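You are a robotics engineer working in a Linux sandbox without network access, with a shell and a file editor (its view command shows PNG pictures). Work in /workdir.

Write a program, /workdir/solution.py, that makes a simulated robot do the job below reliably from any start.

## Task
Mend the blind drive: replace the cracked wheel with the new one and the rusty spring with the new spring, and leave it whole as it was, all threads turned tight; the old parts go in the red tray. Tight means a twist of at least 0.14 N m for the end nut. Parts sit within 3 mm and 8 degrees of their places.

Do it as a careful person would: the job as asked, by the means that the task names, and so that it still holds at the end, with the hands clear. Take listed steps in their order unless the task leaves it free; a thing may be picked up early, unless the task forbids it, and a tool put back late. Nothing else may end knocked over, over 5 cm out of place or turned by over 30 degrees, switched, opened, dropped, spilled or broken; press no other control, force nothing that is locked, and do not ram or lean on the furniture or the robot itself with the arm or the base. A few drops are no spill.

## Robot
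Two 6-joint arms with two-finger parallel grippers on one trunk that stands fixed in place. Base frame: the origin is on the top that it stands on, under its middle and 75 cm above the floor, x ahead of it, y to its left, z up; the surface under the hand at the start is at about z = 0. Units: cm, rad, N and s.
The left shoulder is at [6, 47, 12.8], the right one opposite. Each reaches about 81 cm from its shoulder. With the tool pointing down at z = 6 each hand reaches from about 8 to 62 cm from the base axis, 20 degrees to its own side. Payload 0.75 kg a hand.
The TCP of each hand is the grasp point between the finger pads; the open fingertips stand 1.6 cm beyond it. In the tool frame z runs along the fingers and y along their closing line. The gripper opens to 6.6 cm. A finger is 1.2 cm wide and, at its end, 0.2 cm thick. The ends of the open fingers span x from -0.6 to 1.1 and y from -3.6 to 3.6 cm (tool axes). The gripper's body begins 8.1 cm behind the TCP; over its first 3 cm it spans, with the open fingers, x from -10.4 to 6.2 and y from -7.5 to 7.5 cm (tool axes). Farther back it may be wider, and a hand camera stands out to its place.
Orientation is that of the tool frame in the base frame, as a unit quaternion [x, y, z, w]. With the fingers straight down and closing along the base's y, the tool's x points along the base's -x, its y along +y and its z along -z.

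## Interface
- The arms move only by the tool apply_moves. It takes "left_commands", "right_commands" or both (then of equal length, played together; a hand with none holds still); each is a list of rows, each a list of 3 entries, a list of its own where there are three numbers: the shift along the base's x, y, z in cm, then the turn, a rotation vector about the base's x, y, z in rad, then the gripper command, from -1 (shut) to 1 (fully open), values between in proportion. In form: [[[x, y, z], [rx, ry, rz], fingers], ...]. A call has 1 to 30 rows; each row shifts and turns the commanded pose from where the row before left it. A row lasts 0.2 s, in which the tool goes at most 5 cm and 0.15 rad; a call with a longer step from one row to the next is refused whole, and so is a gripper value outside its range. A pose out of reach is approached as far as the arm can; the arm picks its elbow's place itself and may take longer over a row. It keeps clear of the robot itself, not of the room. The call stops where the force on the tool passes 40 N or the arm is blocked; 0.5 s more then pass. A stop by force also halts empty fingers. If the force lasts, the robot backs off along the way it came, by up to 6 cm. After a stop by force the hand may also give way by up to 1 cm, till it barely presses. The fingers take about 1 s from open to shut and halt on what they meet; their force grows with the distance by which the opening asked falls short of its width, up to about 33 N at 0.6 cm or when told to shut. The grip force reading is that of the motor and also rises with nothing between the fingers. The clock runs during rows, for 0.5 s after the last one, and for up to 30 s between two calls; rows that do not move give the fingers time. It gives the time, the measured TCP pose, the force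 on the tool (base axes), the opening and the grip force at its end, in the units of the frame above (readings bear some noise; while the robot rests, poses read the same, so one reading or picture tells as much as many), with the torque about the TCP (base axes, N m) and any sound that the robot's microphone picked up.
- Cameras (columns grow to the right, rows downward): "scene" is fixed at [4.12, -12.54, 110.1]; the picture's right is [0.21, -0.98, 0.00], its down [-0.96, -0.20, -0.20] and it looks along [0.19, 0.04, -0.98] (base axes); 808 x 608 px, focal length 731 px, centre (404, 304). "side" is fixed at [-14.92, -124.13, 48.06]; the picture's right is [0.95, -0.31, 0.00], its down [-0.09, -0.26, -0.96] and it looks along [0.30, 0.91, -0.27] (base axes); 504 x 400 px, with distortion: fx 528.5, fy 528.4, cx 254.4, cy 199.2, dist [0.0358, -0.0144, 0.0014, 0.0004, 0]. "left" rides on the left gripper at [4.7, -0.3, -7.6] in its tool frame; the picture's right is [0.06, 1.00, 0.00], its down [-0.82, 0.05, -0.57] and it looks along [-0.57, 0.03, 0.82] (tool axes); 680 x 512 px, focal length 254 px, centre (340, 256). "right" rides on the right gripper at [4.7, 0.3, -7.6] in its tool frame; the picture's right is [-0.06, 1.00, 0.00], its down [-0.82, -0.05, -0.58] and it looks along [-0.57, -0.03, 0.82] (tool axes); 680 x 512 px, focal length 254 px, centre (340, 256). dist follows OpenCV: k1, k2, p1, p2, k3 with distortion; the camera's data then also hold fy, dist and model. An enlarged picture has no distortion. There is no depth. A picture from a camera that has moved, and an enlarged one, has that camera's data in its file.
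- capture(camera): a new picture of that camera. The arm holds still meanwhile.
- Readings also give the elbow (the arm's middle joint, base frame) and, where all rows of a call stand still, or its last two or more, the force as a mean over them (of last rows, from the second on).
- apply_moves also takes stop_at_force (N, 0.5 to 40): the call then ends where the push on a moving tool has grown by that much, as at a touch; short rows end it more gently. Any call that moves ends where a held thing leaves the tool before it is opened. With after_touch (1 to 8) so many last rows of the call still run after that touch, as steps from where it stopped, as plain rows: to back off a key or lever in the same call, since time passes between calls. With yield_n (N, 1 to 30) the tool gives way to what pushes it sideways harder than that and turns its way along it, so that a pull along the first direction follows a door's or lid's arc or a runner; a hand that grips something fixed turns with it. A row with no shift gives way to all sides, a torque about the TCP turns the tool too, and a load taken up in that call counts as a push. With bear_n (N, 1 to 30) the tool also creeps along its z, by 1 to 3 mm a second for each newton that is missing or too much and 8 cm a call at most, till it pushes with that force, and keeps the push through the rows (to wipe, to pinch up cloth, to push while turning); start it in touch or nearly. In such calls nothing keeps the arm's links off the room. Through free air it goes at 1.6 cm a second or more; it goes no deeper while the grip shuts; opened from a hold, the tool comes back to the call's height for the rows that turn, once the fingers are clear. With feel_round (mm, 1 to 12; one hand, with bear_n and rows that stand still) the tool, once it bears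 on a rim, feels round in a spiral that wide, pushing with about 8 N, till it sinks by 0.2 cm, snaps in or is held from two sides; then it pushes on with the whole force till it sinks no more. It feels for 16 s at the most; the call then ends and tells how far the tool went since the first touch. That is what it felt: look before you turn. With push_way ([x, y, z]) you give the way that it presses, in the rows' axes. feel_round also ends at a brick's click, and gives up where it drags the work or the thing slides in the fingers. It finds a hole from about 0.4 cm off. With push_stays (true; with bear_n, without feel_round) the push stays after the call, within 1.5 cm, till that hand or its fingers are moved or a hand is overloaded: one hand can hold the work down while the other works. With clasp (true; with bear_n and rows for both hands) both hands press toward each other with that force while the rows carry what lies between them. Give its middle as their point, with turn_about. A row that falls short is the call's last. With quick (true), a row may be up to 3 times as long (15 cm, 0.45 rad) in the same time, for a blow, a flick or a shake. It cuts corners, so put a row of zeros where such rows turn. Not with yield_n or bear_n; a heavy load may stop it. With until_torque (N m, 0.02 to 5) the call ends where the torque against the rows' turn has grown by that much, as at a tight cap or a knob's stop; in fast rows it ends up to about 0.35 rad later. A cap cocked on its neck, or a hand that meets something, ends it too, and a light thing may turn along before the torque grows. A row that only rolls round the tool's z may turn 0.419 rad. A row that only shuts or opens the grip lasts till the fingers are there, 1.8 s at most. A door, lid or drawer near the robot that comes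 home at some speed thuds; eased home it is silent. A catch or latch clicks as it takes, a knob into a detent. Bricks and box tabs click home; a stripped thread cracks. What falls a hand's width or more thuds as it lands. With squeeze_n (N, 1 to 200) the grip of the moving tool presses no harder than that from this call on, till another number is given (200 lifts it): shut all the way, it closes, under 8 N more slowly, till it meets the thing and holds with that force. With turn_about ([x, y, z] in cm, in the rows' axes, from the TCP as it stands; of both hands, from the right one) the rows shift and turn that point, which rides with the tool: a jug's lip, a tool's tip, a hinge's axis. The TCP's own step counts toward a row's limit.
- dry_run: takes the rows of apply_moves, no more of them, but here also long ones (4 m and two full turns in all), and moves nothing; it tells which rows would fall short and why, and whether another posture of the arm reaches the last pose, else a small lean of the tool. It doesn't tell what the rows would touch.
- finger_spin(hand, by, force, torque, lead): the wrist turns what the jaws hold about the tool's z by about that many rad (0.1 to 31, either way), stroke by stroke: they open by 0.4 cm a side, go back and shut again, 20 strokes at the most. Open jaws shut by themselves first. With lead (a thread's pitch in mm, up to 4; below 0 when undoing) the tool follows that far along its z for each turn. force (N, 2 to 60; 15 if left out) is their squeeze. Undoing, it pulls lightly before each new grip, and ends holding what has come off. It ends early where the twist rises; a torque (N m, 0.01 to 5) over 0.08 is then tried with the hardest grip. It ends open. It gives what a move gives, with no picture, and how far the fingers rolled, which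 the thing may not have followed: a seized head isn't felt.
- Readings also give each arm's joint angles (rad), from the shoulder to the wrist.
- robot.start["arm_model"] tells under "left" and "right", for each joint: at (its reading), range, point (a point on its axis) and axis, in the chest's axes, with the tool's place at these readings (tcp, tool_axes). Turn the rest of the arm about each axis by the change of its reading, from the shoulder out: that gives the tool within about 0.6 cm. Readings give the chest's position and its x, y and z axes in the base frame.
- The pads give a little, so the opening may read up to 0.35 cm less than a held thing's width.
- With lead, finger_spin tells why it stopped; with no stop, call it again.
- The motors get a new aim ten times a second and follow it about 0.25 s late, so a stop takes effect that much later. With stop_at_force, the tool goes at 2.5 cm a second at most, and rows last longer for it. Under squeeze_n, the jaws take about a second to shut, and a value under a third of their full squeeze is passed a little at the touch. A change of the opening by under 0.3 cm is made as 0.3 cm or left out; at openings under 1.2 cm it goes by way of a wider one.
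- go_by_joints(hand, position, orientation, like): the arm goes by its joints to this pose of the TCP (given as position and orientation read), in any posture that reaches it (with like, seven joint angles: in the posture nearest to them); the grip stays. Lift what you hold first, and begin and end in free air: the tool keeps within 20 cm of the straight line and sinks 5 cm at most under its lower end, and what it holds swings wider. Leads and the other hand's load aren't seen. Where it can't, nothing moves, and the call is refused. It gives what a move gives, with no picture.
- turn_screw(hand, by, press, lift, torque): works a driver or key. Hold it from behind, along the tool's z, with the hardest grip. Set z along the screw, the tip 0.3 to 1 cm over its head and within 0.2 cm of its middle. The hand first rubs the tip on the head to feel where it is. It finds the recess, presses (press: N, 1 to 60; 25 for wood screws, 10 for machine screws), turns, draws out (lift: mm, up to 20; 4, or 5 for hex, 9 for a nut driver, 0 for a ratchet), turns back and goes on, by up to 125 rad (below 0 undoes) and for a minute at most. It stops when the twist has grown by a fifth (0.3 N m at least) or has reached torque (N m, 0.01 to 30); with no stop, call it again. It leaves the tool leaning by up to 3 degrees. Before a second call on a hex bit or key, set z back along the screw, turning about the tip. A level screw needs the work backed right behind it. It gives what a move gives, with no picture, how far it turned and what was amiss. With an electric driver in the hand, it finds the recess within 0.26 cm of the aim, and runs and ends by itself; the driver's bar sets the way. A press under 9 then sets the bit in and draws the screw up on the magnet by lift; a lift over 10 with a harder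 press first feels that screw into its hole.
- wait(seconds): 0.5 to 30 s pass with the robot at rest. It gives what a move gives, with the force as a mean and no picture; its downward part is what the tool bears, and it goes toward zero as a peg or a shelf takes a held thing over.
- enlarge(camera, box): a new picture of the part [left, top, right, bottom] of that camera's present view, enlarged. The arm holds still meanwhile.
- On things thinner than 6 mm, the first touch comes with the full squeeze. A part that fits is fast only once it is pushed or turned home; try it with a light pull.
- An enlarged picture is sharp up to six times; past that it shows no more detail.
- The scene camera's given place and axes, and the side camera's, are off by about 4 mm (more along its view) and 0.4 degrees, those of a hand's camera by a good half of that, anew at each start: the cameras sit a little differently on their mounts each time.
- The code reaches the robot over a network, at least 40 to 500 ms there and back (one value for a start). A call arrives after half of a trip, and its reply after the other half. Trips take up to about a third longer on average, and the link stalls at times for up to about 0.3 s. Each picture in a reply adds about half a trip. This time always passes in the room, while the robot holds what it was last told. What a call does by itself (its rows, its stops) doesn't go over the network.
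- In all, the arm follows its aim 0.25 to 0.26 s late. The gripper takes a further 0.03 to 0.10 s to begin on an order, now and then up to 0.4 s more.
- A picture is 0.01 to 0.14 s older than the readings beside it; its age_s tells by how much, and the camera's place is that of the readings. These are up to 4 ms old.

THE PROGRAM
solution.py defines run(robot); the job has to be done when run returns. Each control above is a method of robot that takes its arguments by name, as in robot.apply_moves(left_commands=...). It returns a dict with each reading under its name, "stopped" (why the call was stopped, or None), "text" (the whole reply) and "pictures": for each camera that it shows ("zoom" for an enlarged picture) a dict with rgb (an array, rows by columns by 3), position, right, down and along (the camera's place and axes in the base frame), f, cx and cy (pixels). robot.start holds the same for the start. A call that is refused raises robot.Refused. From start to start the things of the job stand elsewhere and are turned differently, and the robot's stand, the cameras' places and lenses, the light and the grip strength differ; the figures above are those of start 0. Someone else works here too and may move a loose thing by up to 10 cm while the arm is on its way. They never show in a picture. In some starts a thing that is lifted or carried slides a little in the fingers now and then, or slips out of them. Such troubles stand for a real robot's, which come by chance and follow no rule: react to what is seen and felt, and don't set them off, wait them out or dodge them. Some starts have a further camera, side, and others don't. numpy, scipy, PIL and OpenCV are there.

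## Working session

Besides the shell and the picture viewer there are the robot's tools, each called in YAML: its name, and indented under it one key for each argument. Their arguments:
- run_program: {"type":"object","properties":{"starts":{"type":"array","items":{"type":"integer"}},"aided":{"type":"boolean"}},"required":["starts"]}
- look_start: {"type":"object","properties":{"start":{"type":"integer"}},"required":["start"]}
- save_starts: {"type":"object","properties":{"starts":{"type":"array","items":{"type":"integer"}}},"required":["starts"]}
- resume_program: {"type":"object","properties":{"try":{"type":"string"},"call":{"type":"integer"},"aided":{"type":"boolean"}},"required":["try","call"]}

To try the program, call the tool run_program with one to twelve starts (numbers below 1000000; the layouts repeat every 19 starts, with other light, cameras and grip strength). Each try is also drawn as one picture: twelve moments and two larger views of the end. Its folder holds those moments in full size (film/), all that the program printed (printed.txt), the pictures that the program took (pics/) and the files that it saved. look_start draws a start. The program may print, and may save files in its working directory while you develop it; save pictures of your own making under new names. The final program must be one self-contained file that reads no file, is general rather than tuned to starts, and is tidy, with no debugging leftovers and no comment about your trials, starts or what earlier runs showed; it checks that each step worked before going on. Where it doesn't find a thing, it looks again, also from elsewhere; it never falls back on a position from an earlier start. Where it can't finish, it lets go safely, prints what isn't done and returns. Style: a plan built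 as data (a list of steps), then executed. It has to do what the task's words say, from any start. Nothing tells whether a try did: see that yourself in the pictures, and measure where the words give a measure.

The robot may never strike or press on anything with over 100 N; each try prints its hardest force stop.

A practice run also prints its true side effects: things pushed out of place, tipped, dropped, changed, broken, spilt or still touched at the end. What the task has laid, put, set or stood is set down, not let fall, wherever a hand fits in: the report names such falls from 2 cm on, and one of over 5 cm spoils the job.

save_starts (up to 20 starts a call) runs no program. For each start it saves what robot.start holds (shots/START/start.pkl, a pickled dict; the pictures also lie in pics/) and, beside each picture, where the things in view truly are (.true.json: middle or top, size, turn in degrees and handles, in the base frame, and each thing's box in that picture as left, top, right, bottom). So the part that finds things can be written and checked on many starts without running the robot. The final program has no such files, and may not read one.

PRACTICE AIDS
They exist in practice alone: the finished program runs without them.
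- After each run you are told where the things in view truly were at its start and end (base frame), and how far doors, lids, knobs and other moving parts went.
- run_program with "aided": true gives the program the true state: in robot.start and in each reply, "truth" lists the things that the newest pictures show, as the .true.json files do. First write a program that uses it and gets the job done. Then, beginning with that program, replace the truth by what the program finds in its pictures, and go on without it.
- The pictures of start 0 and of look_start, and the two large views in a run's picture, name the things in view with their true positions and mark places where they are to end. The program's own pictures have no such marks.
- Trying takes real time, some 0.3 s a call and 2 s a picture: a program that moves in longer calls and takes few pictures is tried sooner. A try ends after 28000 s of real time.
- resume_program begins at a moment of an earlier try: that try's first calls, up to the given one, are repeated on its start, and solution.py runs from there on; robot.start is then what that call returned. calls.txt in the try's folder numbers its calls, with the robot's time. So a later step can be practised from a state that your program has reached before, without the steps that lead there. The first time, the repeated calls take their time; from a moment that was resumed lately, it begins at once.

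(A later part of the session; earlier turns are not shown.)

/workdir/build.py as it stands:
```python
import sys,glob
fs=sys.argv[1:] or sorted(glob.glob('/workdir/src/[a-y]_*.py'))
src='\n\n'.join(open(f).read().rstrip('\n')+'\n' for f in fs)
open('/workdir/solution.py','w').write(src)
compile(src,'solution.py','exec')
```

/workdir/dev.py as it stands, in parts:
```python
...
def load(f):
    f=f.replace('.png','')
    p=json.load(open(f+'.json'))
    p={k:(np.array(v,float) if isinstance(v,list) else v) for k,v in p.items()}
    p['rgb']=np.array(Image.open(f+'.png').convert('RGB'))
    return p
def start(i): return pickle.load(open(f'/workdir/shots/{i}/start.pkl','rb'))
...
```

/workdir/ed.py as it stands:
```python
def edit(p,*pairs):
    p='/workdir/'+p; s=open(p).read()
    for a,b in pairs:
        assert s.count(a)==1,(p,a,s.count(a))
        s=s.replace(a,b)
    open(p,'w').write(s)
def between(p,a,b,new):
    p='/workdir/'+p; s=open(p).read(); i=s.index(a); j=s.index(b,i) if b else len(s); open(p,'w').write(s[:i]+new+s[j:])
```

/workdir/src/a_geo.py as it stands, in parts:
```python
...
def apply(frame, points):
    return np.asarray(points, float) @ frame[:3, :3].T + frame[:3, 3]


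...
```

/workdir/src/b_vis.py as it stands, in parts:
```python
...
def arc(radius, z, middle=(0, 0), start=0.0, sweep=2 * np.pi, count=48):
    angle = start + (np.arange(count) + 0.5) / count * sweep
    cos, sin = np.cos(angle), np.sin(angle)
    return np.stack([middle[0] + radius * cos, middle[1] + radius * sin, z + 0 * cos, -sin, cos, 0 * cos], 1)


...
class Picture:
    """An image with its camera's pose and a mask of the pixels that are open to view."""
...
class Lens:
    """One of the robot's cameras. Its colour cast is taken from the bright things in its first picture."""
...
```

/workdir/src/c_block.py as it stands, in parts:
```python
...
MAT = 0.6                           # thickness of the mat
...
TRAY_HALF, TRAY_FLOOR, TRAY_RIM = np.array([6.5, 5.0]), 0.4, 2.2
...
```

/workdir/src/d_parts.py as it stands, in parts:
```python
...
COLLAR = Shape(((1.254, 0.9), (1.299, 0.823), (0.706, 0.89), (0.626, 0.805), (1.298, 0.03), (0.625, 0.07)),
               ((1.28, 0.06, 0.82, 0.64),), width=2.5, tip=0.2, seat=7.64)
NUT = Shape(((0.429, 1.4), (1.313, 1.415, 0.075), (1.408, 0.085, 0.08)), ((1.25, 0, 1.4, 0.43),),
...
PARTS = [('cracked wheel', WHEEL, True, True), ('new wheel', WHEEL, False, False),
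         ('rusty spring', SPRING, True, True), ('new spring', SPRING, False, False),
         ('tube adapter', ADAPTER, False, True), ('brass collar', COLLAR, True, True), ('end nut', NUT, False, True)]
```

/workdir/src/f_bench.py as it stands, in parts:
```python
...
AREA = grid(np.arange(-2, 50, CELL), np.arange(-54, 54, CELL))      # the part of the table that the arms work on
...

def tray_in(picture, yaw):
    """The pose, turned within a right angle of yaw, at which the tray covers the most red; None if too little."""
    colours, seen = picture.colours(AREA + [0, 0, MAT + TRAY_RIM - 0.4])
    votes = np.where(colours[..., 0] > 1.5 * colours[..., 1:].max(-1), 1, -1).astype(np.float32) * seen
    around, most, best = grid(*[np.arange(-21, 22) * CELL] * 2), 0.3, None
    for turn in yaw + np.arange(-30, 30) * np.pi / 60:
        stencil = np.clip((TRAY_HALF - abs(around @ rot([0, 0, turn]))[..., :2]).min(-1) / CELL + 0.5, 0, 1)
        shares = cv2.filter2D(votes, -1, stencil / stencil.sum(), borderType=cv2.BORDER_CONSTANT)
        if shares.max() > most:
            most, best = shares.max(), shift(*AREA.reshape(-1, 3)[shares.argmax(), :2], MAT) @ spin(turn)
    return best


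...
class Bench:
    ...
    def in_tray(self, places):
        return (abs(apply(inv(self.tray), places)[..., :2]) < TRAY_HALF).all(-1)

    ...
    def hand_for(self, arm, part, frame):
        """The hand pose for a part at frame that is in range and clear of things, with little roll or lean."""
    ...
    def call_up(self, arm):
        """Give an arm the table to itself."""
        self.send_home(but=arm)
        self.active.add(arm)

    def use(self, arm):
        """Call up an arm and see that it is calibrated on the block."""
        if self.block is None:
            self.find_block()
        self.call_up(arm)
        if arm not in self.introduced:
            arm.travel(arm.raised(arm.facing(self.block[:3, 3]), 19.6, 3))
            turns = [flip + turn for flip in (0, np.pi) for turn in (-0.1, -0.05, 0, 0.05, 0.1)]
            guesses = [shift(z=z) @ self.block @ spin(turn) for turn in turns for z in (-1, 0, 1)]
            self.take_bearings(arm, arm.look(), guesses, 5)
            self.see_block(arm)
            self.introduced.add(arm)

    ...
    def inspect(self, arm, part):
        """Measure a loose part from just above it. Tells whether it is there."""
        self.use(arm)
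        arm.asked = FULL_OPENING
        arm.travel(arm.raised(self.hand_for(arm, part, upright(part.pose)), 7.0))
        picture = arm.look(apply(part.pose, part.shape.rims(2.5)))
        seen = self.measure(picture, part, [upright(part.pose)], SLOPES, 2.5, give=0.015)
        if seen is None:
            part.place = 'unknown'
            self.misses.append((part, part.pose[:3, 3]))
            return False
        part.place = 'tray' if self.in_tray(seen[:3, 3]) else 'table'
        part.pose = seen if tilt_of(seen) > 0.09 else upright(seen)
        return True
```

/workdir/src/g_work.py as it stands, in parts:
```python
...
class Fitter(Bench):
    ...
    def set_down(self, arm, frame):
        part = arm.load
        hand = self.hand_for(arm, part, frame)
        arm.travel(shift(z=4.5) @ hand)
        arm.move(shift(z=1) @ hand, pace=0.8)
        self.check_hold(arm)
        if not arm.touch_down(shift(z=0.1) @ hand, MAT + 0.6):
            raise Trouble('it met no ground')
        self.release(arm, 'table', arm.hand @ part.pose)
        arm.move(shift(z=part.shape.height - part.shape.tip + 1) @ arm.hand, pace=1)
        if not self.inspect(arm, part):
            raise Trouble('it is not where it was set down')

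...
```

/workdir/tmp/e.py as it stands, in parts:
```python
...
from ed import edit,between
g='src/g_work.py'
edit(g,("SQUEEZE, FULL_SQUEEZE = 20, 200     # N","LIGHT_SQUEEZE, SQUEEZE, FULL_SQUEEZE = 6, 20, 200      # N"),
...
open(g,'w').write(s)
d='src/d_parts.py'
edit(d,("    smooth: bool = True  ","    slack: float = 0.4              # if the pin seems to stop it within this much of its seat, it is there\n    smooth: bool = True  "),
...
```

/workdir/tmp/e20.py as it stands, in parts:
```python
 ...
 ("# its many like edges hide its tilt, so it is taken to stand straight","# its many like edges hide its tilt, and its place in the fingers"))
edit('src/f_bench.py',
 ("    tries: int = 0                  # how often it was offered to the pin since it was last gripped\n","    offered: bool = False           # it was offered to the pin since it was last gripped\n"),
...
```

```bash
cd /workdir && cat runs/024_start5004/printed.txt; cut -c1-190 runs/024_start5004/trace.txt | head -90; echo; sed -n 92,112p runs/021_start5008/trace.txt | cut -c1-190
```

```text
[242] ===== new wheel unknown -> pin
[243] l move [27.74 43.72 21.  ]  miss [-1.1 -0.2 -2.5  0.4  0.7 -0.2] F [-3. -2. -2.] open 6.59
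[245]    see new wheel find_part 0.81 233 at [ 3.83 32.37  0.28] tilt [-0.2  0.2] off [-0.8 -0.  -3.3 -0.2 -0.2 -0. ]
[245]    see new wheel find_part 0.81 232 at [ 3.82 32.37  0.32] tilt [-0.2  0.2] off [-0.8 -0.  -2.9 10.7  6.1  0. ]
[245] ===== new wheel table -> pin
[246] l move [ 4.54 31.73  7.  ]  miss [ 2.5 -3.1  0.9 -0.6 -0.1  0.1] F [ 1. -0.  2.] open 6.59
[247]    see new wheel inspect 0.85 203 at [ 4.28 31.62 -0.  ] tilt [-0.3  0.3] off [ 3.7 -7.5 -6.2 -0.3 -0.3 -0. ]
[247]    see new wheel inspect 0.47 123 at [ 4.38 31.24  0.36] tilt [-1.1  8.5] off [  4.8 -11.3  -2.6   2.4   5.1  -0.7]
[249] l move [ 4.92 30.98  5.02]  miss [-2.1  1.  -1.7  0.4  0.4 -0.4] F [-1.  2.  1.] open 4.06
[250] l move [ 4.92 30.98  3.97]  miss [ 0.1 -1.   0.7 -0.1 -0.2 -0.2] F [-0. -2.  1.] open 4.06
[251] l move [ 4.92 30.98  3.37]  miss [ 0.7 -0.6 -0.3  0.2 -0.2  0.3] F [-0. -0.  2.] open 4.06
[252] l move [ 4.92 30.98  3.07]  miss [-0.1  0.3 -0.5 -0.   0.   0.1] F [ 0. -2.  2.] open 4.06
[253] l fingers (0,) 2.69
[254] l move [ 4.81 31.1   6.97]  miss [-0.1  0.9  1.3 -0.5 -0.2 -0.2] F [ 0.  1. -2.] open 2.69
[254] ===== new wheel hand -> pin
[255]    spot [38.  35.2  0.6]
[257] l move [37.28 35.38  8.08]  miss [-2.3  3.2 -3.9  0.2  0.6  0.6] F [-0. -1. -0.] open 2.69
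[258] l move [37.28 35.38  4.58]  miss [-0.3 -1.7  0.8  0.2  0.1 -0.3] F [ 2. -0.  2.] open 2.69
[259] l move [37.28 35.38  3.68] touch miss [ 0.3 -2.4  0.1 -0.6  0.  -0.6] F [ 1. -1.  2.] open 2.69
[260] l move [37.28 35.38  3.38] touch miss [ 1.  -2.6  1.9 -0.3 -0.5 -0.6] F [2. 1. 3.] open 2.69
[261] l move [37.28 35.38  3.08] touch miss [ 2.3 -2.7  4.5 -0.4 -1.1 -0.7] F [-2.  0.  8.] open 2.69
[263] l fingers (4.0,) 3.98
[264] l move [37.54 34.91  5.85]  miss [-0.3 -2.2  2.4 -0.4 -0.2 -0.7] F [-1.  0. -2.] open 3.98
[266] l move [38.32 34.68  7.  ]  miss [-2.6 -0.9 -2.1 -0.6  1.1  0. ] F [ 1. -1.  1.] open 6.58
[267]    see new wheel inspect 0.82 219 at [38.32 34.66  0.66] tilt [-0.4 -0. ] off [-0.  -0.2  0.2  0.  -0.4  0. ]
[267]    see new wheel inspect 0.81 217 at [38.32 34.66  0.66] tilt [-0.3 -0. ] off [-0.  -0.2  0.2 -6.  10.7 -0. ]
[267] ===== new wheel table -> pin
[268] l move [38.32 34.66  7.  ]  miss [-1.9  0.6 -2.3 -0.1  0.9 -0.3] F [ 1.  0. -2.] open 6.58
[269]    see new wheel inspect 0.76 203 at [38.34 34.68  0.66] tilt [-0.3  0.2] off [ 0.2  0.1  0.  -0.2 -0.3  0. ]
[269]    see new wheel inspect 0.77 205 at [38.34 34.68  0.65] tilt [-0.4  0.1] off [ 0.2  0.1 -0.1  6.4 10.4 -0.1]
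[270] l move [38.34 34.68  5.59]  miss [ 0.2  0.7  0.5 -0.  -0.1 -0.1] F [1. 0. 2.] open 4.19
[271] l move [38.34 34.68  4.54]  miss [-0.4 -0.2 -0.5  0.  -0.1  0.1] F [1. 0. 2.] open 4.19
[272] l move [38.34 34.68  3.94]  miss [-0.1  0.1  0.6  0.1 -0.2  0. ] F [-0. -1.  1.] open 4.19
[273] l move [38.34 34.68  3.64]  miss [ 0.6  0.2 -1.   0.1 -0.1  0.1] F [ 0. -1.  1.] open 4.19
[274] l fingers (0,) 2.69
[275] l move [38.36 34.72  7.49]  miss [-0.8  1.1 -0.7  0.1  0.1 -0.2] F [-0. -1. -4.] open 2.69
[275] ===== new wheel hand -> pin
[276] l move [34.06  9.48 16.35]  miss [ 0.7 -0.9 -0.8  0.   0.1 -0. ] F [-4.  5. -3.] open 2.69
[277]    see block 0.98 245 at [34.11  9.47  0.61] tilt [-0.2  0.3] off [ 0.1  0.3  0.1 -0.3 -0.2  0. ]
[277]    see new wheel see_in_hand 0.85 161 at [34.13  9.44 13.43] tilt [-0.3  0.2] off [-0.   0.2 -0.  -0.3 -0.6  0. ]
[277]    see new wheel see_in_hand 0.85 161 at [34.13  9.44 13.43] tilt [-0.3  0.2] off [-0.   0.2 -0.   9.3  5.8  0. ]
[278] l move [34.09  9.45 15.01]  miss [-1.2 -0.7 -0.1 -0.1  0.  -0.2] F [ 0. -1.  2.] open 2.69
[279] l move [34.09  9.45 14.41]  miss [ 0.4  0.8  0.1  0.2 -0.  -0.1] F [ 1. -1.  1.] open 2.69
[280]    see block 0.96 228 at [34.04  9.5   0.62] tilt [-0.1  0.3] off [-0.4  0.6  0.2 -0.3 -0.1 -0. ]
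[280]    see new wheel see_in_hand 0.81 154 at [34.14  9.6  11.61] tilt [ 0.2 -0.1] off [-0.1  0.   0.1 -0.1  0.2  0. ]
[280]    see new wheel see_in_hand 0.81 154 at [34.14  9.6  11.61] tilt [ 0.2 -0.1] off [-0.1  0.   0.1 -9.7 -6.1  0.1]
[281] l move [34.1   9.44 14.2 ]  miss [1.2 0.4 0.5 0.  0.  0.1] F [ 2. -2.  1.] open 2.69
[282] l move [34.1   9.44 14.  ]  miss [0.1 0.  1.1 0.  0.  0.1] F [ 3. -3.  1.] open 2.69
[283] l move [34.1   9.44 13.9 ]  miss [-0.4 -0.5 -0.5 -0.1  0.  -0. ] F [ 2. -2.  0.] open 2.69
[284] l move [34.1   9.44 13.44] touch miss [-0.7 -0.5 -0.2 -0.2 -0.1 -0.3] F [-1. -1.  2.] open 2.69
[285] l move [34.1   9.44 13.03] touch miss [ 0.4 -0.3 -0.4 -0.1 -0.  -0.3] F [0. 0. 1.] open 2.69
[286] l move [34.1   9.44 12.62] touch miss [ 0.   0.2 -1.4 -0.1  0.1  0. ] F [ 1. -1.  1.] open 2.69
[287] l move [34.1   9.44 12.21] touch miss [ 0.2 -0.5 -1.2 -0.1 -0.   0. ] F [ 1. -0.  1.] open 2.69
[288] l move [34.1   9.44 11.8 ] touch miss [ 0.2 -0.3 -0.6 -0.1 -0.   0. ] F [0. 0. 2.] open 2.69
[289] l move [34.1   9.44 11.39] touch miss [-0.2 -0.3 -1.1 -0.1 -0.   0. ] F [ 1. -1.  1.] open 2.69
[290] l move [34.1   9.44 10.98] touch miss [-0.1 -0.5 -0.5 -0.1 -0.   0. ] F [ 0. -1.  1.] open 2.69
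[291] l move [34.1   9.44 10.57] touch miss [-0.1 -0.2 -0.6 -0.1 -0.   0. ] F [-0. -1.  0.] open 2.69
[292] l move [34.1   9.44 10.15] touch miss [-0.   0.1 -0.7 -0.2  0.   0. ] F [ 1. -2.  1.] open 2.69
[293] l move [34.1   9.44  9.74] touch miss [-0.3 -0.1 -0.5 -0.2  0.   0.2] F [ 1. -2.  1.] open 2.69
[294] l move [34.1   9.44  9.33] touch miss [-0.5 -0.2  0.3 -0.2  0.   0. ] F [ 2. -0.  2.] open 2.69
[295] l move [34.1   9.44  8.92] touch miss [-0.4 -0.3 -1.  -0.3  0.   0. ] F [ 1. -1.  2.] open 2.69
[296] l move [34.1   9.44  8.51] touch miss [-0.5 -0.3  0.2 -0.2 -0.   0. ] F [ 2. -0.  1.] open 2.69
[297] l move [34.1   9.44  8.1 ] touch miss [-0.6 -0.4 -0.6 -0.1  0.1  0. ] F [ 0. -0.  1.] open 2.69
[298] l move [34.1   9.44  7.69] touch miss [-0.6 -0.2  0.2 -0.3 -0.1  0. ] F [ 1. -2.  1.] open 2.69
[299] l move [34.1   9.44  7.28] touch miss [-0.1 -0.2  1.2 -0.2 -0.   0.1] F [-0. -2.  2.] open 2.69
[300] l move [34.1   9.44  6.87] touch miss [ 0.1 -0.   0.2 -0.   0.2  0. ] F [-0. -0.  2.] open 2.69
[301] l move [34.1   9.44  6.45] touch miss [ 0.  -0.3  0.3 -0.   0.2  0.3] F [ 1. -0.  2.] open 2.69
[302] l move [34.1   9.44  6.04] touch miss [ 0.1 -0.4  1.6 -0.1  0.1 -0.1] F [0. 0. 6.] open 2.69
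[303] l move [34.1   9.44  5.63] touch miss [ 0.2 -0.5  5.7 -0.1  0.1 -0. ] F [ 0.  2. 12.] open 2.69
[305] l fingers (4.0,) 3.98
[306] l move [34.05  9.4  13.51]  miss [-0.7  1.2 -4.   0.4 -0.   0. ] F [ 0.  0. -3.] open 3.98
[306] ===== new wheel likely pin -> pin
[307] l move [34.07  9.49 14.11]  miss [ 0.3  1.1  1.  -0.   0.1 -0.1] F [-0. -1. -2.] open 6.59
[308]    see block 0.94 400 at [34.08  9.49  0.58] tilt [ 0.  -0.1] off [ 0.1 -0.  -0.2  0.1  0.   0.1]
[308]    see new wheel see_on_pin 0.75 168 at [34.12  9.45  3.37] tilt [-0.7  0.6] off [ 0.2  0.1 -0.2 -0.6 -0.7  0. ]

[85] l move [26.   15.01  7.  ]  miss [ 0.1 -0.5  0.9  0.  -0.  -0. ] F [ 0. -1. -3.] open 6.58
[86]    see end nut inspect 0.71 182 at [25.92 15.03  0.7 ] tilt [-0.1  0.6] off [-0.7  0.2  1.  -0.6 -0.1 -0.3]
[86]    see end nut inspect 0.72 182 at [25.91 14.87  0.53] tilt [0.2 4.9] off [-0.8 -1.4 -0.6  7.7  0.9  4.4]
[86] ===== brass collar pin -> table
[87] l move [37.86  9.23 14.11]  miss [-0.1  0.2 -1.9 -0.1  0.2 -0.1] F [ 0. -0.  1.] open 6.58
[88]    see block 0.99 399 at [37.79  9.15  0.62] tilt [0.1 0.1] off [-0.5 -0.6  0.2 -0.1  0.1  0. ]
[88]    see brass collar see_on_pin 0.80 206 at [37.83  9.19  8.27] tilt [-0.1  0.2] off [ 0.1 -0.1  0.3 -0.2 -0.1  0. ]
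[89] l move [37.82  9.2  12.27]  miss [ 0.4 -1.  -1.3  0.1  0.1  0.2] F [-0.  0.  2.] open 3.87
[90] l move [37.82  9.2  11.07]  miss [ 0.6 -0.5  0.5  0.2  0.1  0.1] F [ 1. -0.  1.] open 3.87
[91] l move [37.82  9.2  10.37]  miss [ 0.3 -0.4 -0.3 -0.1 -0.2 -0.1] F [ 1. -0.  2.] open 3.87
[92] l move [37.82  9.2  10.07]  miss [-0.5 -0.  -0.8  0.1  0.1  0. ] F [ 1. -1.  1.] open 3.87
[93] l fingers (0,) 3.41
[93] ===== recover
[94] l fingers (np.float64(4.61),) 4.6
[95] l move [37.8   9.23 16.5 ] touch miss [ 0.9  0.  -4.   0.5  0.2  0.2] F [ 1.  0. -2.] open 4.6
[95] ===== brass collar pin -> table
[96] l move [37.82  9.2  14.11]  miss [-1.3 -0.7 -2.5  0.3  0.1  0. ] F [ 4. -5.  2.] open 6.6
[97]    see block 0.99 398 at [37.8   9.2   0.61] tilt [0. 0.] off [-0.2  0.1  0.1 -0.   0.   0. ]
[97]    see brass collar see_on_pin 0.79 204 at [37.82  9.2   8.26] tilt [-0.2  0.2] off [ 0.1 -0.  -0.1 -0.2 -0.2  0. ]
[98] l move [37.8   9.2  12.27]  miss [ 0.1  0.5 -0.5 -0.1  0.1 -0.3] F [ 0. -0.  1.] open 3.9
[99] l move [37.8   9.2  11.07]  miss [ 0.2  0.5  0.9 -0.1 -0.   0.1] F [ 1. -0.  2.] open 3.9
```

View /workdir/runs/024_start5004/film.png

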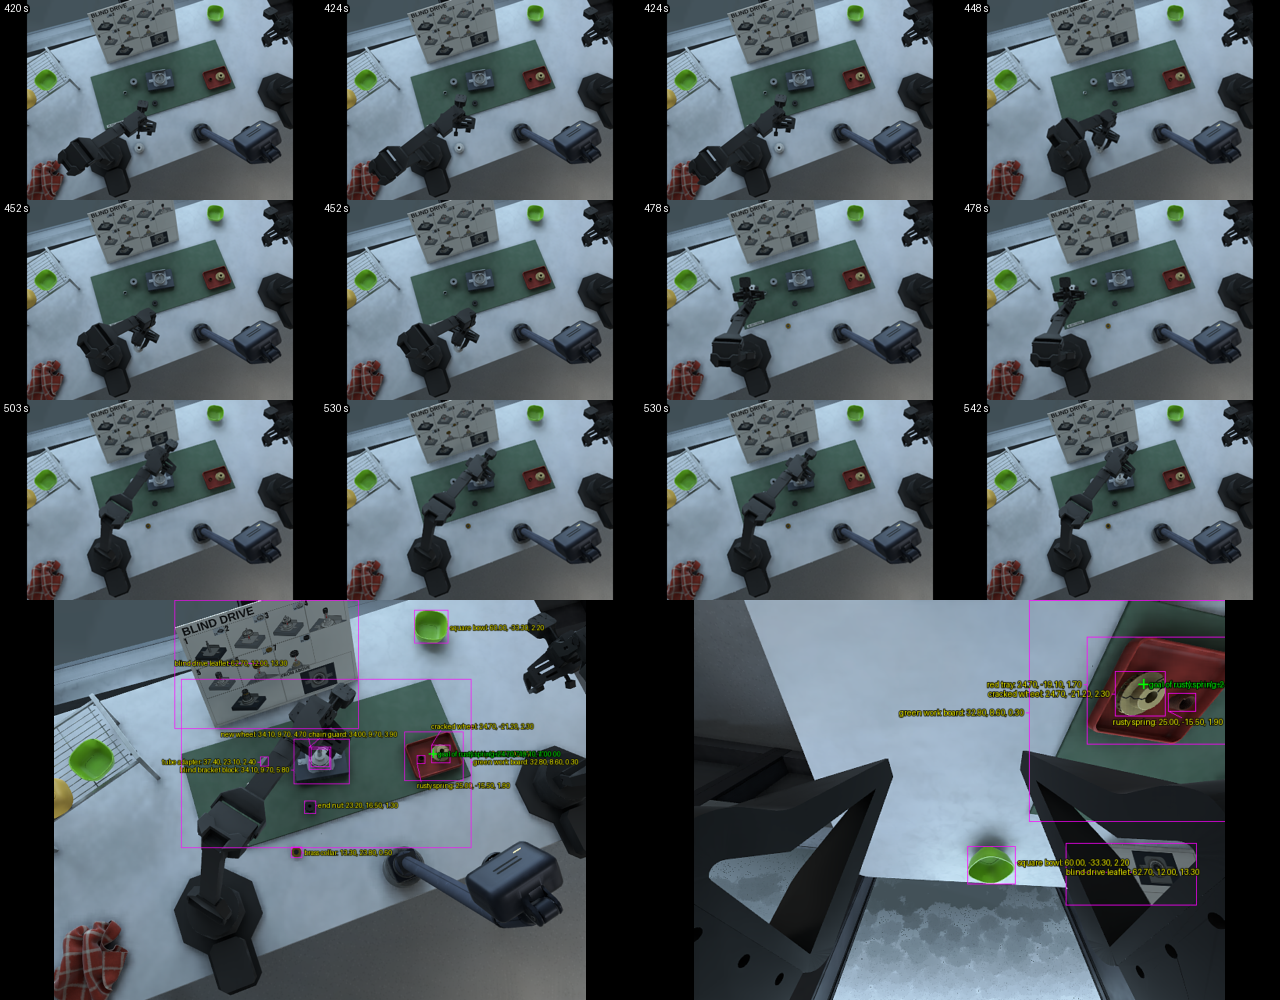

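```bash
cd /workdir && for d in runs/01[0-9]_* runs/02[01]_*; do [ -f $d/trace.txt ] && grep -q "left the tool\|not in the fingers\|not where it was" $d/trace.txt $d/printed.txt && { echo "== $d"; grep -v "mended" $d/printed.txt | cut -c1-110 | head -5; grep -B2 -A14 "left the tool" $d/trace.txt | grep -v "fingers (\|see block" | cut -c1-150; }; done 2>/dev/null | head -230
```

```text
== runs/019_start164
[0 0s] end nut pin -> table
[5 10s] end nut pin -> table
[6 10s] end nut pin -> table
[75 152s] end nut hand -> table
[89 182s] brass collar pin -> table
== runs/019_start184
[0 0s] end nut pin -> table
[5 9s] end nut pin -> table
[6 9s] end nut pin -> table
[79 145s] end nut hand -> table
   STOP 82 stopped in row 7 (left hand): the held thing left the tool; the commanded pose is now the measured 
== runs/019_start204
[0 0s] end nut pin -> table
[5 9s] end nut pin -> table
[6 9s] end nut pin -> table
[80 130s] end nut hand -> table
[92 151s] brass collar pin -> table
== runs/019_start224
[0 0s] end nut pin -> table
[5 9s] end nut pin -> table
[6 9s] end nut pin -> table
[81 132s] end nut hand -> table
[93 154s] brass collar pin -> table
== runs/019_start284
[0 0s] end nut pin -> table
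[5 9s] end nut pin -> table
[6 9s] end nut pin -> table
[80 133s] end nut hand -> table
[92 155s] brass collar pin -> table
== runs/020_start284
[0 0s] end nut pin -> table
[5 9s] end nut pin -> table
[6 9s] end nut pin -> table
[81 135s] end nut hand -> table
end nut: it is not where it was set down
== runs/021_start4999
brass collar: the left arm was stopped: stopped in row 1 (left hand): the held thing left the tool; the comman
new wheel: the left arm was stopped: stopped in row 5 (left hand): the held thing left the tool; the commanded
new spring: it is not where it was
brass collar: the left arm was stopped: stopped in row 16 (left hand): the held thing left the tool; the comma
[96] l move [35.77 11.55 11.47] touch miss [ 0.1 -0.7 -2.6  0.3  0.4 -0. ] F [ 0. -0. -4.] open 2.45
[97] l move [35.77 11.55 13.08] touch miss [ 0.3 -1.1 -2.6  0.1  0.3  0.1] F [-0.  0. -2.] open 2.54
[98]    STOP stopped in row 1 (left hand): the held thing left the tool; the commanded pose is now the measured one
[98] l move [35.77 11.55 14.69] touch miss [  0.5  -1.  -17.3  -0.    0.3  -0. ] F [-0.  0. -2.] open 0.78
[98] ===== recover
[102] l move [35.87 11.45 16.5 ] touch miss [ 0.2  0.  -4.6  0.1  0.1  0. ] F [ 0.  1. -3.] open 3.81
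[102] ===== brass collar likely pin -> table
[103] l move [35.85 11.46 14.11]  miss [-0.2  0.3 -1.5 -0.1 -0.1 -0.3] F [ 3. -3.  1.] open 6.59
[104]    see brass collar see_on_pin 0.74 192 at [35.85 11.51  8.21] tilt [-0.6  0.2] off [ 0.1 -0.1 -0.3 -0.2 -0.6  0. ]
[104] ===== brass collar pin -> table
[105] l move [35.84 11.51 14.11]  miss [-0.8  0.2 -0.2  0.1  0.   0.1] F [-2.  3. -2.] open 6.59
[106]    see brass collar see_on_pin 0.76 195 at [35.85 11.49  8.2 ] tilt [-0.2  0.2] off [-0.  -0.  -0.1 -0.2 -0.2  0. ]
[107] l move [35.85 11.5  12.27]  miss [ 0.5  1.3 -1.6  0.3 -0.   0.2] F [ 1. -1.  2.] open 4.22
--
[264] l move [24.41 36.23  7.54]  miss [-1.3 -0.2  3.2 -0.3 -0.4 -0.3] F [-0.  0. -3.] open 2.7
[264] ===== new wheel hand -> pin
[265]    STOP stopped in row 5 (left hand): the held thing left the tool; the commanded pose is now the measured one
[265] l move [35.55 11.22 16.34]  miss [-109.4  240.1   -0.6   -0.    -0.3   28.7] F [1. 0. 0.] open 0.0
[265] ===== recover
[267] ===== new wheel unknown -> pin
[269] l move [27.75 43.71 21.  ]  miss [ 1.4  0.9 -2.2  0.1  0.6 -0.1] F [-3. -0. -2.] open 4.0
[271]    see new wheel find_part 0.90 252 at [24.65 37.17  0.68] tilt [-0.1 -0.6] off [-0.6 -0.2  0.3  0.6 -0.1 -0. ]
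[271]    see new wheel find_part 0.90 253 at [24.65 37.17  0.68] tilt [-0.1 -0.6] off [ -0.6  -0.2   0.3 -10.3   6.2   0.1]
[271] ===== new wheel table -> pin
[272] l move [24.71 37.19  7.  ]  miss [ 1.   0.3  1.2  0.  -0.3 -0.2] F [1. 1. 2.] open 6.59
[273]    see new wheel inspect 0.81 215 at [24.35 36.4   0.71] tilt [-0.   0.2] off [-3.6 -7.9  0.6 -0.2 -0.  -0. ]
[273]    see new wheel inspect 0.80 214 at [24.33 36.39  0.58] tilt [ 0.8 -0. ] off [ -3.7  -8.   -0.7   0.  -11.8   0.1]
[274] l move [24.35 36.4   5.64]  miss [ 1.5 -1.3 -0.4 -0.2  0.1 -0. ] F [ 2. -0.  1.] open 4.21
[275] l move [24.35 36.4   4.59]  miss [-0.  -0.3  0.1 -0.3 -0.1  0. ] F [ 1. -0.  2.] open 4.21
--
[427] l move [22.54 13.24  6.29]  miss [-0.2  0.3 -0.9  0.1  0.1 -0. ] F [-1.  0. -3.] open 2.5
[427] ===== brass collar hand -> pin
[428]    STOP stopped in row 16 (left hand): the held thing left the tool; the commanded pose is now the measured one
[428] l move [35.57 11.2  16.42]  miss [-39.9   7.    1.4   0.    0.1 -26.5] F [ 1. -2.  0.] open 0.0
[428] ===== recover
[430] ===== brass collar unknown -> pin
[432] l move [27.75 43.71 21.  ]  miss [-0.1 -0.6  2.9 -0.1 -1.   0.2] F [ 2. -0.  3.] open 3.81
[434]    see brass collar find_part 0.79 286 at [24.16  9.69 -0.41] tilt [-10.4   4.3] off [  2.2  -1.   -8.5  -4.4 -10.5  -0. ]
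[434]    see brass collar find_part 0.80 288 at [24.17  9.69 -0.45] tilt [-10.5   4.4] off [ 2.3 -1.  -8.9 -4.6  2.1  0.3]
[434] ===== brass collar table -> pin
[436] l move [23.94  9.79  7.  ]  miss [-2.   0.3 -3.8  0.5  0.2  0.2] F [ 2. -0.  2.] open 6.59
[437]    see brass collar inspect 0.85 263 at [23.6   8.83  0.53] tilt [0.2 0.1] off [-3.4 -9.6  0.9 -0.1  0.2 -0. ]
[437]    see brass collar inspect 0.85 263 at [23.6   8.83  0.53] tilt [0.2 0. ] off [ -3.4  -9.6   0.9   0.  -12.4   0.1]
[438] l move [23.6   8.83  3.68]  miss [ 1.3  1.1 -0.6  0.2  0.2  0.4] F [-0.  0.  2.] open 3.92
[439] l move [23.6   8.83  3.26]  miss [-0.6 -1.1  0.8 -0.   0.1  0.1] F [1. 0. 2.] open 3.92
== runs/021_start5001
new wheel: the left arm was stopped: stopped in row 17 (left hand): the held thing left the tool; the commande
new wheel: it is not where it was
new wheel: it is not where it was
new wheel: the new wheel is nowhere to be seen
new wheel: the new wheel is nowhere to be seen
[213] ===== new wheel hand -> pin
[214]    spot [23.2  7.6  0.6]
[215]    STOP stopped in row 17 (left hand): the held thing left the tool; the commanded pose is now the measured one
[215] l move [23.17  7.64  7.98]  miss [-0.2 -1.  -2.8  0.1  0.1 -0.1] F [ 0. -1.  1.] open 1.27
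[215] ===== recover
[219] l move [23.15  7.5  16.5 ] touch miss [ 0.5 -1.2 -3.5  0.2  0.3  0. ] F [-1.  0. -3.] open 4.0
[219] ===== new wheel unknown -> pin
[220] l move [27.74 43.72 21.  ]  miss [ 1.3  1.1  1.   0.1 -0.4  0. ] F [ 0. -1. -2.] open 4.0
[222]    see new wheel find_part 0.94 263 at [22.03  7.63  0.71] tilt [ 0.  -0.2] off [-0.5 -0.2  1.2  0.2  0.   0. ]
[222]    see new wheel find_part 0.94 263 at [22.03  7.63  0.72] tilt [ 0.  -0.2] off [ -0.5  -0.2   1.3 -10.8  -6.3   0. ]
[222] ===== new wheel table -> pin
[223] r move [22.08  7.65  7.  ]  miss [-0.7  0.3 -6.7 -0.9  0.3  0.2] F [-2. -7.  0.] open 6.57
[224]    see new wheel inspect 0.84 225 at [22.52  7.42  0.69] tilt [-0.2 -0.2] off [ 4.4 -2.3  1.   0.2 -0.2 -0. ]
[224]    see new wheel inspect 0.84 224 at [22.52  7.42  0.69] tilt [-0.2 -0.2] off [  4.4  -2.3   1.  -10.8   6.2   0. ]
[224] ===== recover
== runs/021_start5002
brass collar: the right arm was stopped: stopped in row 20 (right hand): the held thing left the tool; the com
brass collar: it is not in the fingers
[102] r move [ 27.76 -43.7   21.  ]  miss [ 0.9 -0.2  4.3  0.2 -1.   0.4] F [3. 1. 0.] open 2.47
[103]    spot [ 37.6 -14.4   0.6]
[104]    STOP stopped in row 20 (right hand): the held thing left the tool; the commanded pose is now the measured one
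[104] r move [ 37.66 -14.36   6.95]  miss [-2.3 -2.  -7.4 -0.7  0.6  0.3] F [0. 1. 2.] open 0.0
[104] ===== recover
[104] ===== brass collar hand -> table
[105]    spot [ 30.  -18.4   0.6]
[107] r move [ 30.04 -18.33   6.95]  miss [-1.5 -1.3 -5.3 -0.6  0.7  0.2] F [0. 0. 1.] open 0.0
[108] r move [ 30.04 -18.33   3.45]  miss [-0.9 -0.5 -0.5  0.1 -0.2 -0.2] F [ 1. -0.  2.] open 0.0
[108] ===== recover
[111] r move [ 29.94 -18.45  16.5 ] touch miss [-0.3 -1.2  0.3  0.  -0.1  0. ] F [-0.  0. -2.] open 3.8
[111] ===== brass collar unknown -> table
[112] r move [ 27.76 -43.7   21.  ]  miss [-2.  -0.6  4.   0.1 -1.  -0.1] F [1. 1. 0.] open 3.8
[115]    see brass collar find_part 0.81 251 at [ 37.11 -14.08   0.  ] tilt [ 0.2 -0.4] off [ 2.   0.3 -4.7  0.4  0.2  0. ]
[115]    see brass collar find_part 0.81 251 at [ 37.12 -14.08  -0.03] tilt [ 0.1 -0.4] off [  2.2   0.3  -5.  -10.5  -6.2   0.1]
== runs/021_start5004
rusty spring: the left arm was stopped: stopped in row 7 (left hand): the held thing left the tool; the comman
new wheel: it is not where it was
new wheel: the new wheel is nowhere to be seen
new wheel: the new wheel is nowhere to be seen
new wheel: the new wheel is nowhere to be seen
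[152]    spot [29.2 -2.8  0.6]
[153] l move [29.22 -2.73  7.  ]  miss [-0.4 -1.5 -0.3  0.2  0.2 -0.1] F [0. 0. 3.] open 1.66
[154]    STOP stopped in row 7 (left hand): the held thing left the tool; the commanded pose is now the measured one
[154] l move [29.22 -2.73  3.5 ]  miss [ 1.2 -0.5  5.5 -0.6 -0.2  0.1] F [-1.  2.  2.] open 0.0
[154] ===== recover
[158] l move [29.2 -1.7 16.5] touch miss [-0.4  0.6 -6.3  0.4  0.4 -0.3] F [-4.  8. -2.] open 3.01
[158] ===== rusty spring unknown -> tray
[159] l move [27.74 43.72 21.  ]  miss [-3.4 -0.5 -2.5 -0.2 -0.9 -0.1] F [ 3. -1.  1.] open 3.01
[161]    see rusty spring find_part 0.84 147 at [28.64 -2.53  0.43] tilt [ 0.7 -0.1] off [ 0.4 -0.2 -1.2  0.1  0.7 -0. ]
[161] ===== rusty spring table -> tray
[162] r move [27.87 -2.77 19.6 ]  miss [-0.4  1.2 -9.6 -0.6  0.6  0.1] F [-4. -7. -2.] open 6.59
[165] r move [28.59 -2.52  7.  ]  miss [ 1.6  1.8 -0.2  0.1 -0.4  0.2] F [0. 1. 2.] open 6.59
[166]    see rusty spring inspect 0.74 126 at [28.98 -3.02  0.85] tilt [ 0.5 -0. ] off [ 3.9 -5.1  3.   0.   0.5 -0. ]
== runs/021_start5007
new wheel: it is not where it was
== runs/021_start5008
brass collar: the fingers missed it
end nut: the left arm was stopped: stopped in row 7 (left hand): the held thing left the tool; the commanded p
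[406] l move [25.83 15.21  6.36]  miss [-0.2  0.1  1.9 -0.3 -0.1  0.2] F [ 0. -0. -3.] open 2.73
[406] ===== end nut hand -> pin
[407]    STOP stopped in row 7 (left hand): the held thing left the tool; the commanded pose is now the measured one
[407] l move [37.65  9.26 16.34]  miss [-106.    54.2   -1.1    0.    -0.1  -34.8] F [-0.  1.  0.] open 0.0
[407] ===== recover
[409] ===== end nut unknown -> pin
[411] l move [27.76 43.7  21.  ]  miss [ 0.3  0.2  0.5 -0.2 -0.8  0.1] F [ 1. -0. -1.] open 4.0
[413]    see end nut find_part 0.79 204 at [25.06 14.92  0.4 ] tilt [-2.9 -1.8] off [ 0.7  0.6 -2.3  1.9 -2.9 -1.7]
[413]    see end nut find_part 0.73 218 at [25.53 15.12 -0.15] tilt [-14.4  -6. ] off [ 5.4  2.6 -7.8  5.4 -2.1  3.5]
[413] ===== end nut table -> pin
[414] l move [24.99 14.86  7.  ]  miss [-1.   1.1 -6.8  0.8  0.4  0.3] F [ 1. -1.  2.] open 6.6
[415]    see end nut inspect 0.84 210 at [25.88 14.79  0.63] tilt [-0.4  0.2] off [ 8.9 -0.7 -0.  -0.2 -0.4  1.9]
[415]    see end nut inspect 0.84 208 at [25.88 14.79  0.64] tilt [-0.4  0.3] off [ 8.9 -0.7  0.  10.5  6.   1.8]
[416] l move [25.88 14.79  4.36]  miss [-0.  -0.5 -0.  -0.2 -0.1  0.3] F [-0. -1.  2.] open 4.06
[417] l move [25.88 14.79  3.31]  miss [-0.  -0.7  0.9 -0.2 -0.   0.1] F [-0. -0.  2.] open 4.06
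```

```bash
cd /workdir && grep -h "spot" runs/021_start5004/trace.txt; for d in runs/021_*; do echo $d $(grep -h "spot" $d/trace.txt | sed 's/.*spot//; s/ *0.6\]/]/' | tr -d '\n') ; grep -h "   tray" $d/trace.txt | cut -c1-60 | tr '\n' ' '; echo; done; grep -B12 -A8 "===== recover" runs/020_start284/trace.txt | cut -c1-170 | head -40
```

```text
[77]    spot [22.8 16.4  0.6]
[100]    spot [13.2 23.6  0.6]
[128]    spot [37.2 22.8  0.6]
[152]    spot [29.2 -2.8  0.6]
[204]    spot [24.8 -3.2  0.6]
runs/021_start4997 [24.4 16.4] [24.8 24.] [30. 29.6] [33.2 0.8] [33.2 0.8] [22. 30.4]
[6]    tray True [ 19.6 -28.    0.6] 87.0 [182]    tray True [ 19.2 -28.    0.6] 87.0 [234]    tray True [ 19.2 -28.    0.6] 90.0 
runs/021_start4998 [22. 18.] [12.8 28.4] [36. 23.2] [22. 0.4] [22.4 -0.]
[6]    tray True [ 26.  -11.6   0.6] 90.0 [184]    tray True [ 25.6 -11.6   0.6] 90.0 [239]    tray True [ 25.6 -11.6   0.6] 90.0 
runs/021_start4999 [24.4 20.4] [22.8 13.6] [14. 28.] [26.4 3.6] [24.8 4.8]
[6]    tray True [ 24.  -16.4   0.6] 87.0 [192]    tray True [ 23.6 -17.6   0.6] 84.0 [243]    tray True [ 24.  -17.2   0.6] 84.0 
runs/021_start5000 [ 18. -15.6] [ 36. -11.2] [ 31.6 -18.4] [37.6 -0.4] [36.8 0.4]
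[6]    tray True [ 20.4 -27.2   0.6] 87.0 [159]    tray True [ 20.4 -26.8   0.6] 84.0 [190]    tray True [ 20.  -26.8   0.6] 84.0 
runs/021_start5001 [ 36.4 -10.8] [ 35.2 -18.4] [ 35.2 -26.8] [23.2 7.6]
[6]    tray True [ 23.2 -24.4   0.6] 87.0 [158]    tray True [ 24.4 -24.8   0.6] 87.0 [189]    tray True [ 24.4 -24.4   0.6] 90.0 
runs/021_start5002 [ 22.4 -17.6] [ 37.6 -14.4] [ 30. -18.4] [ 33.2 -21.6] [19.6 8.] [19.6 8.]
[6]    tray True [ 22.  -30.4   0.6] 90.0 [157]    tray True [ 22.4 -31.2   0.6] 90.0 [189]    tray True [ 22.  -30.8   0.6] 90.0 
runs/021_start5003 [20. 16.8] [28. 20.] [37.6 20.] [23.2 -5.2] [23.2 -5.6]
[6]    tray True [ 26.4 -23.6   0.6] 93.0 [178]    tray True [ 28.  -23.6   0.6] 96.0 [229]    tray True [ 28.4 -24.    0.6] 96.0 
runs/021_start5004 [22.8 16.4] [13.2 23.6] [37.2 22.8] [29.2 -2.8] [24.8 -3.2]
[6]    tray True [ 23.6 -18.8   0.6] 87.0 [174]    tray True [ 24.4 -19.2   0.6] 87.0 [225]    tray True [ 24.4 -19.2   0.6] 90.0 
runs/021_start5005 [13.6 26.8] [37.6 14.4] [24.4 19.2] [24. -7.2] [24. -7.2]
[6]    tray True [ 27.6 -19.6   0.6] 90.0 [176]    tray True [ 27.2 -19.6   0.6] 90.0 [227]    tray True [ 27.6 -19.6   0.6] 90.0 
runs/021_start5006 [29.6 16.4] [25.6 22.8] [22.8 16.] [26.8 -1.2] [26.4 -0.8]
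[6]    tray True [ 25.2 -22.    0.6] 90.0 [175]    tray True [ 25.2 -21.6   0.6] 90.0 [226]    tray True [ 25.2 -21.6   0.6] 90.0 
runs/021_start5007 [ 37.2 -10.4] [ 34.8 -19.6] [ 36. -27.6] [34.8 -0.] [22. 4.]
[6]    tray True [ 23.6 -28.4   0.6] 93.0 [156]    tray True [ 23.6 -28.    0.6] 90.0 [186]    tray True [ 23.6 -28.    0.6] 93.0 
runs/021_start5008 [26. 15.2] [26.8 22.8] [28. 30.8] [30.4 -2.4] [28.8 -2.8]
[6]    tray True [ 26.4 -22.8   0.6] 90.0 [181]    tray True [ 27.2 -22.8   0.6] 90.0 [232]    tray True [ 27.2 -22.8   0.6] 90.0 
```

```bash
cd /workdir && python3 - <<'E'
from ed import *
edit('src/d_parts.py',("width=2.5, tip=0.2, seat=7.64","width=2.5, tip=0.25, seat=7.64"))
edit('src/g_work.py',("""        part = arm.load
        hand = self.hand_for(arm, part, frame)
""","""        self.call_up(arm)
        part = arm.load
        hand = self.hand_for(arm, part, frame)
"""))
edit('src/f_bench.py',('''def tray_in(picture, yaw):''','''def reds(picture, points):
    """For each point, 1 if it is seen red, -1 if it is seen in another colour, and 0 if it is not seen."""
    colours, seen = picture.colours(points)
    return np.where(colours[..., 0] > 1.5 * colours[..., 1:].max(-1), 1, -1).astype(np.float32) * seen


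def tray_in(picture, yaw):'''),
('''    colours, seen = picture.colours(AREA + [0, 0, MAT + TRAY_RIM - 0.4])
    votes = np.where(colours[..., 0] > 1.5 * colours[..., 1:].max(-1), 1, -1).astype(np.float32) * seen
''','''    votes = reds(picture, AREA + [0, 0, MAT + TRAY_RIM - 0.4])
'''),
("""        part.place = 'tray' if self.in_tray(seen[:3, 3]) else 'table'
""","""        on_red = reds(picture, apply(seen, arc(part.shape.radius + 0.7, 0)[:, :3])).mean() > -0.2
        part.place = 'tray' if on_red and self.in_tray(seen[:3, 3]) else 'table'
"""))
E
cat > tmp/red.py <<'E'
import sys; sys.path.insert(0,'/workdir')
from lib import *
import types,os
SH={n:s for n,s,_,_ in PARTS}
for run in sorted(glob.glob('/workdir/runs/021_*')):
    L={}
    with open(run+'/log.pkl','rb') as f:
        while True:
            try: e=pickle.load(f); L[e[0]]=e[2].get('camera')
            except EOFError: break
    W={}
    for c in('left','right','scene'):
        shot=dict(start(0)['pictures'][c],rgb=np.array(Image.open(run+f'/pics/000_{c}.png').convert('RGB')))
        W[c]=Lens(types.SimpleNamespace(start=dict(pictures={c:shot})),c).white
    out=[];tr_=[];seen=set()
    for f in sorted(glob.glob(run+'/v*.pkl')):
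        d=pickle.load(open(f,'rb'))
        if not(d['tag'].endswith('inspect') or d['tag']=='tray') or d['call'] in seen: continue
        seen.add(d['call'])
        rgb=np.minimum(np.round(cv2.imdecode(d['jpg'],1)/W[L[d['call']]]),255).astype(np.uint8); p=Picture(rgb,d['focal'],d['centre'],d['camera'],cv2.imdecode(d['open'],0))
        if d['tag']=='tray':
            T=tray_in(p,np.pi/2); tr_.append((T-d['pose'])[:2,3].round(1).tolist()); continue
        n=d['tag'][:-8]; out.append('%s %.2f'%(n[:1]+n.split()[1][:2],reds(p,apply(d['pose'],arc(SH[n].radius+.7,0)[:,:3])).mean()))
    print(run[-4:],tr_,[o for o in out if not o.endswith('-1.00')])
E
python3 tmp/red.py
```

```text
4997 [[-0.0, -0.0], [-0.0, -0.0], [-0.0, -0.0]] ['rsp -0.96', 'rsp 1.00', 'cwh 1.00']
4998 [[-0.0, -0.0], [-0.0, -0.0], [-0.0, -0.0]] ['rsp -0.92', 'rsp 1.00', 'cwh 1.00']
4999 [[-0.0, -0.0], [-0.0, -0.0], [-0.0, -0.0]] ['rsp -0.79', 'rsp 1.00', 'cwh 1.00']
5000 [[-0.0, -0.0], [-0.0, -0.0], [-0.0, -0.0]] ['rsp 1.00', 'cwh 1.00']
5001 [[-0.0, -0.0], [-0.0, -0.0], [-0.0, -0.0]] ['rsp 1.00', 'cwh 1.00']
5002 [[-0.0, -0.0], [-0.0, -0.0], [-0.0, -0.0]] ['rsp 1.00', 'cwh 1.00']
5003 [[-0.0, -0.0], [0.4, -0.0], [-0.0, -0.0]] ['rsp -0.88', 'rsp -0.79', 'rsp 1.00', 'cwh 1.00']
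5004 [[-0.0, -0.0], [-0.0, -0.0], [-0.0, -0.0]] ['rsp 1.00', 'cwh 1.00', 'nwh -0.83']
5005 [[-0.0, -0.0], [-0.0, -0.0], [-0.0, -0.0]] ['rsp -0.92', 'rsp 1.00', 'cwh 1.00']
5006 [[-0.0, -0.0], [-0.0, -0.0], [-0.0, -0.0]] ['rsp -0.88', 'rsp 1.00', 'cwh 1.00']
5007 [[-0.0, -0.0], [-0.0, -0.0], [-0.0, -0.0]] ['rsp 1.00', 'cwh 1.00']
5008 [[-0.0, -0.0], [-0.0, -0.0], [-0.0, -0.0]] ['rsp -0.88', 'rsp 1.00', 'cwh 1.00']
```

```bash
cd /workdir && sed -i 's/.mean() > -0.2$/.mean() > 0/' src/f_bench.py && python3 build.py src/[a-y]_*.py devkit.py && (python3 fake.py 13 2>&1 | tail -4 & python3 fake.py 3 "move:new wheel:150:-8:2" 2>&1 | tail -6; wait); cp -r src old/src_025
```

```text
new wheel: the fingers missed it
new wheel: the fingers missed it
new wheel: the fingers missed it
gave up on the new wheel. Not done: fit the new wheel; fit the new spring; put the tube adapter back; put the brass collar back; put the end nut back; turn the end nut tight.
calls 269 pictures 45 sim 435 s real 28 s nut turned 38.21
cracked wheel [2.34 0.05 0.4 ]; new wheel [-24.84 -25.82  -0.6 ]; rusty spring [-3.39  0.04  0.4 ]; new spring [-24.46   0.62   0.  ]; tube adapter [13.09  8.33  0.  ]; brass collar [ 5.67 11.6   0.  ]; end nut [11.7 -7.2  0. ]
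The blind drive is mended.
calls 493 pictures 71 sim 804 s real 41 s nut turned -0.46
cracked wheel [ 2.29 -0.01  0.4 ]; new wheel [-0.  -0.   2.8]; rusty spring [-3.3   0.03  0.4 ]; new spring [-0.   -0.    5.35]; tube adapter [-0.   -0.    4.12]; brass collar [-0.   -0.    7.64]; end nut [-0.   -0.    8.61]
```

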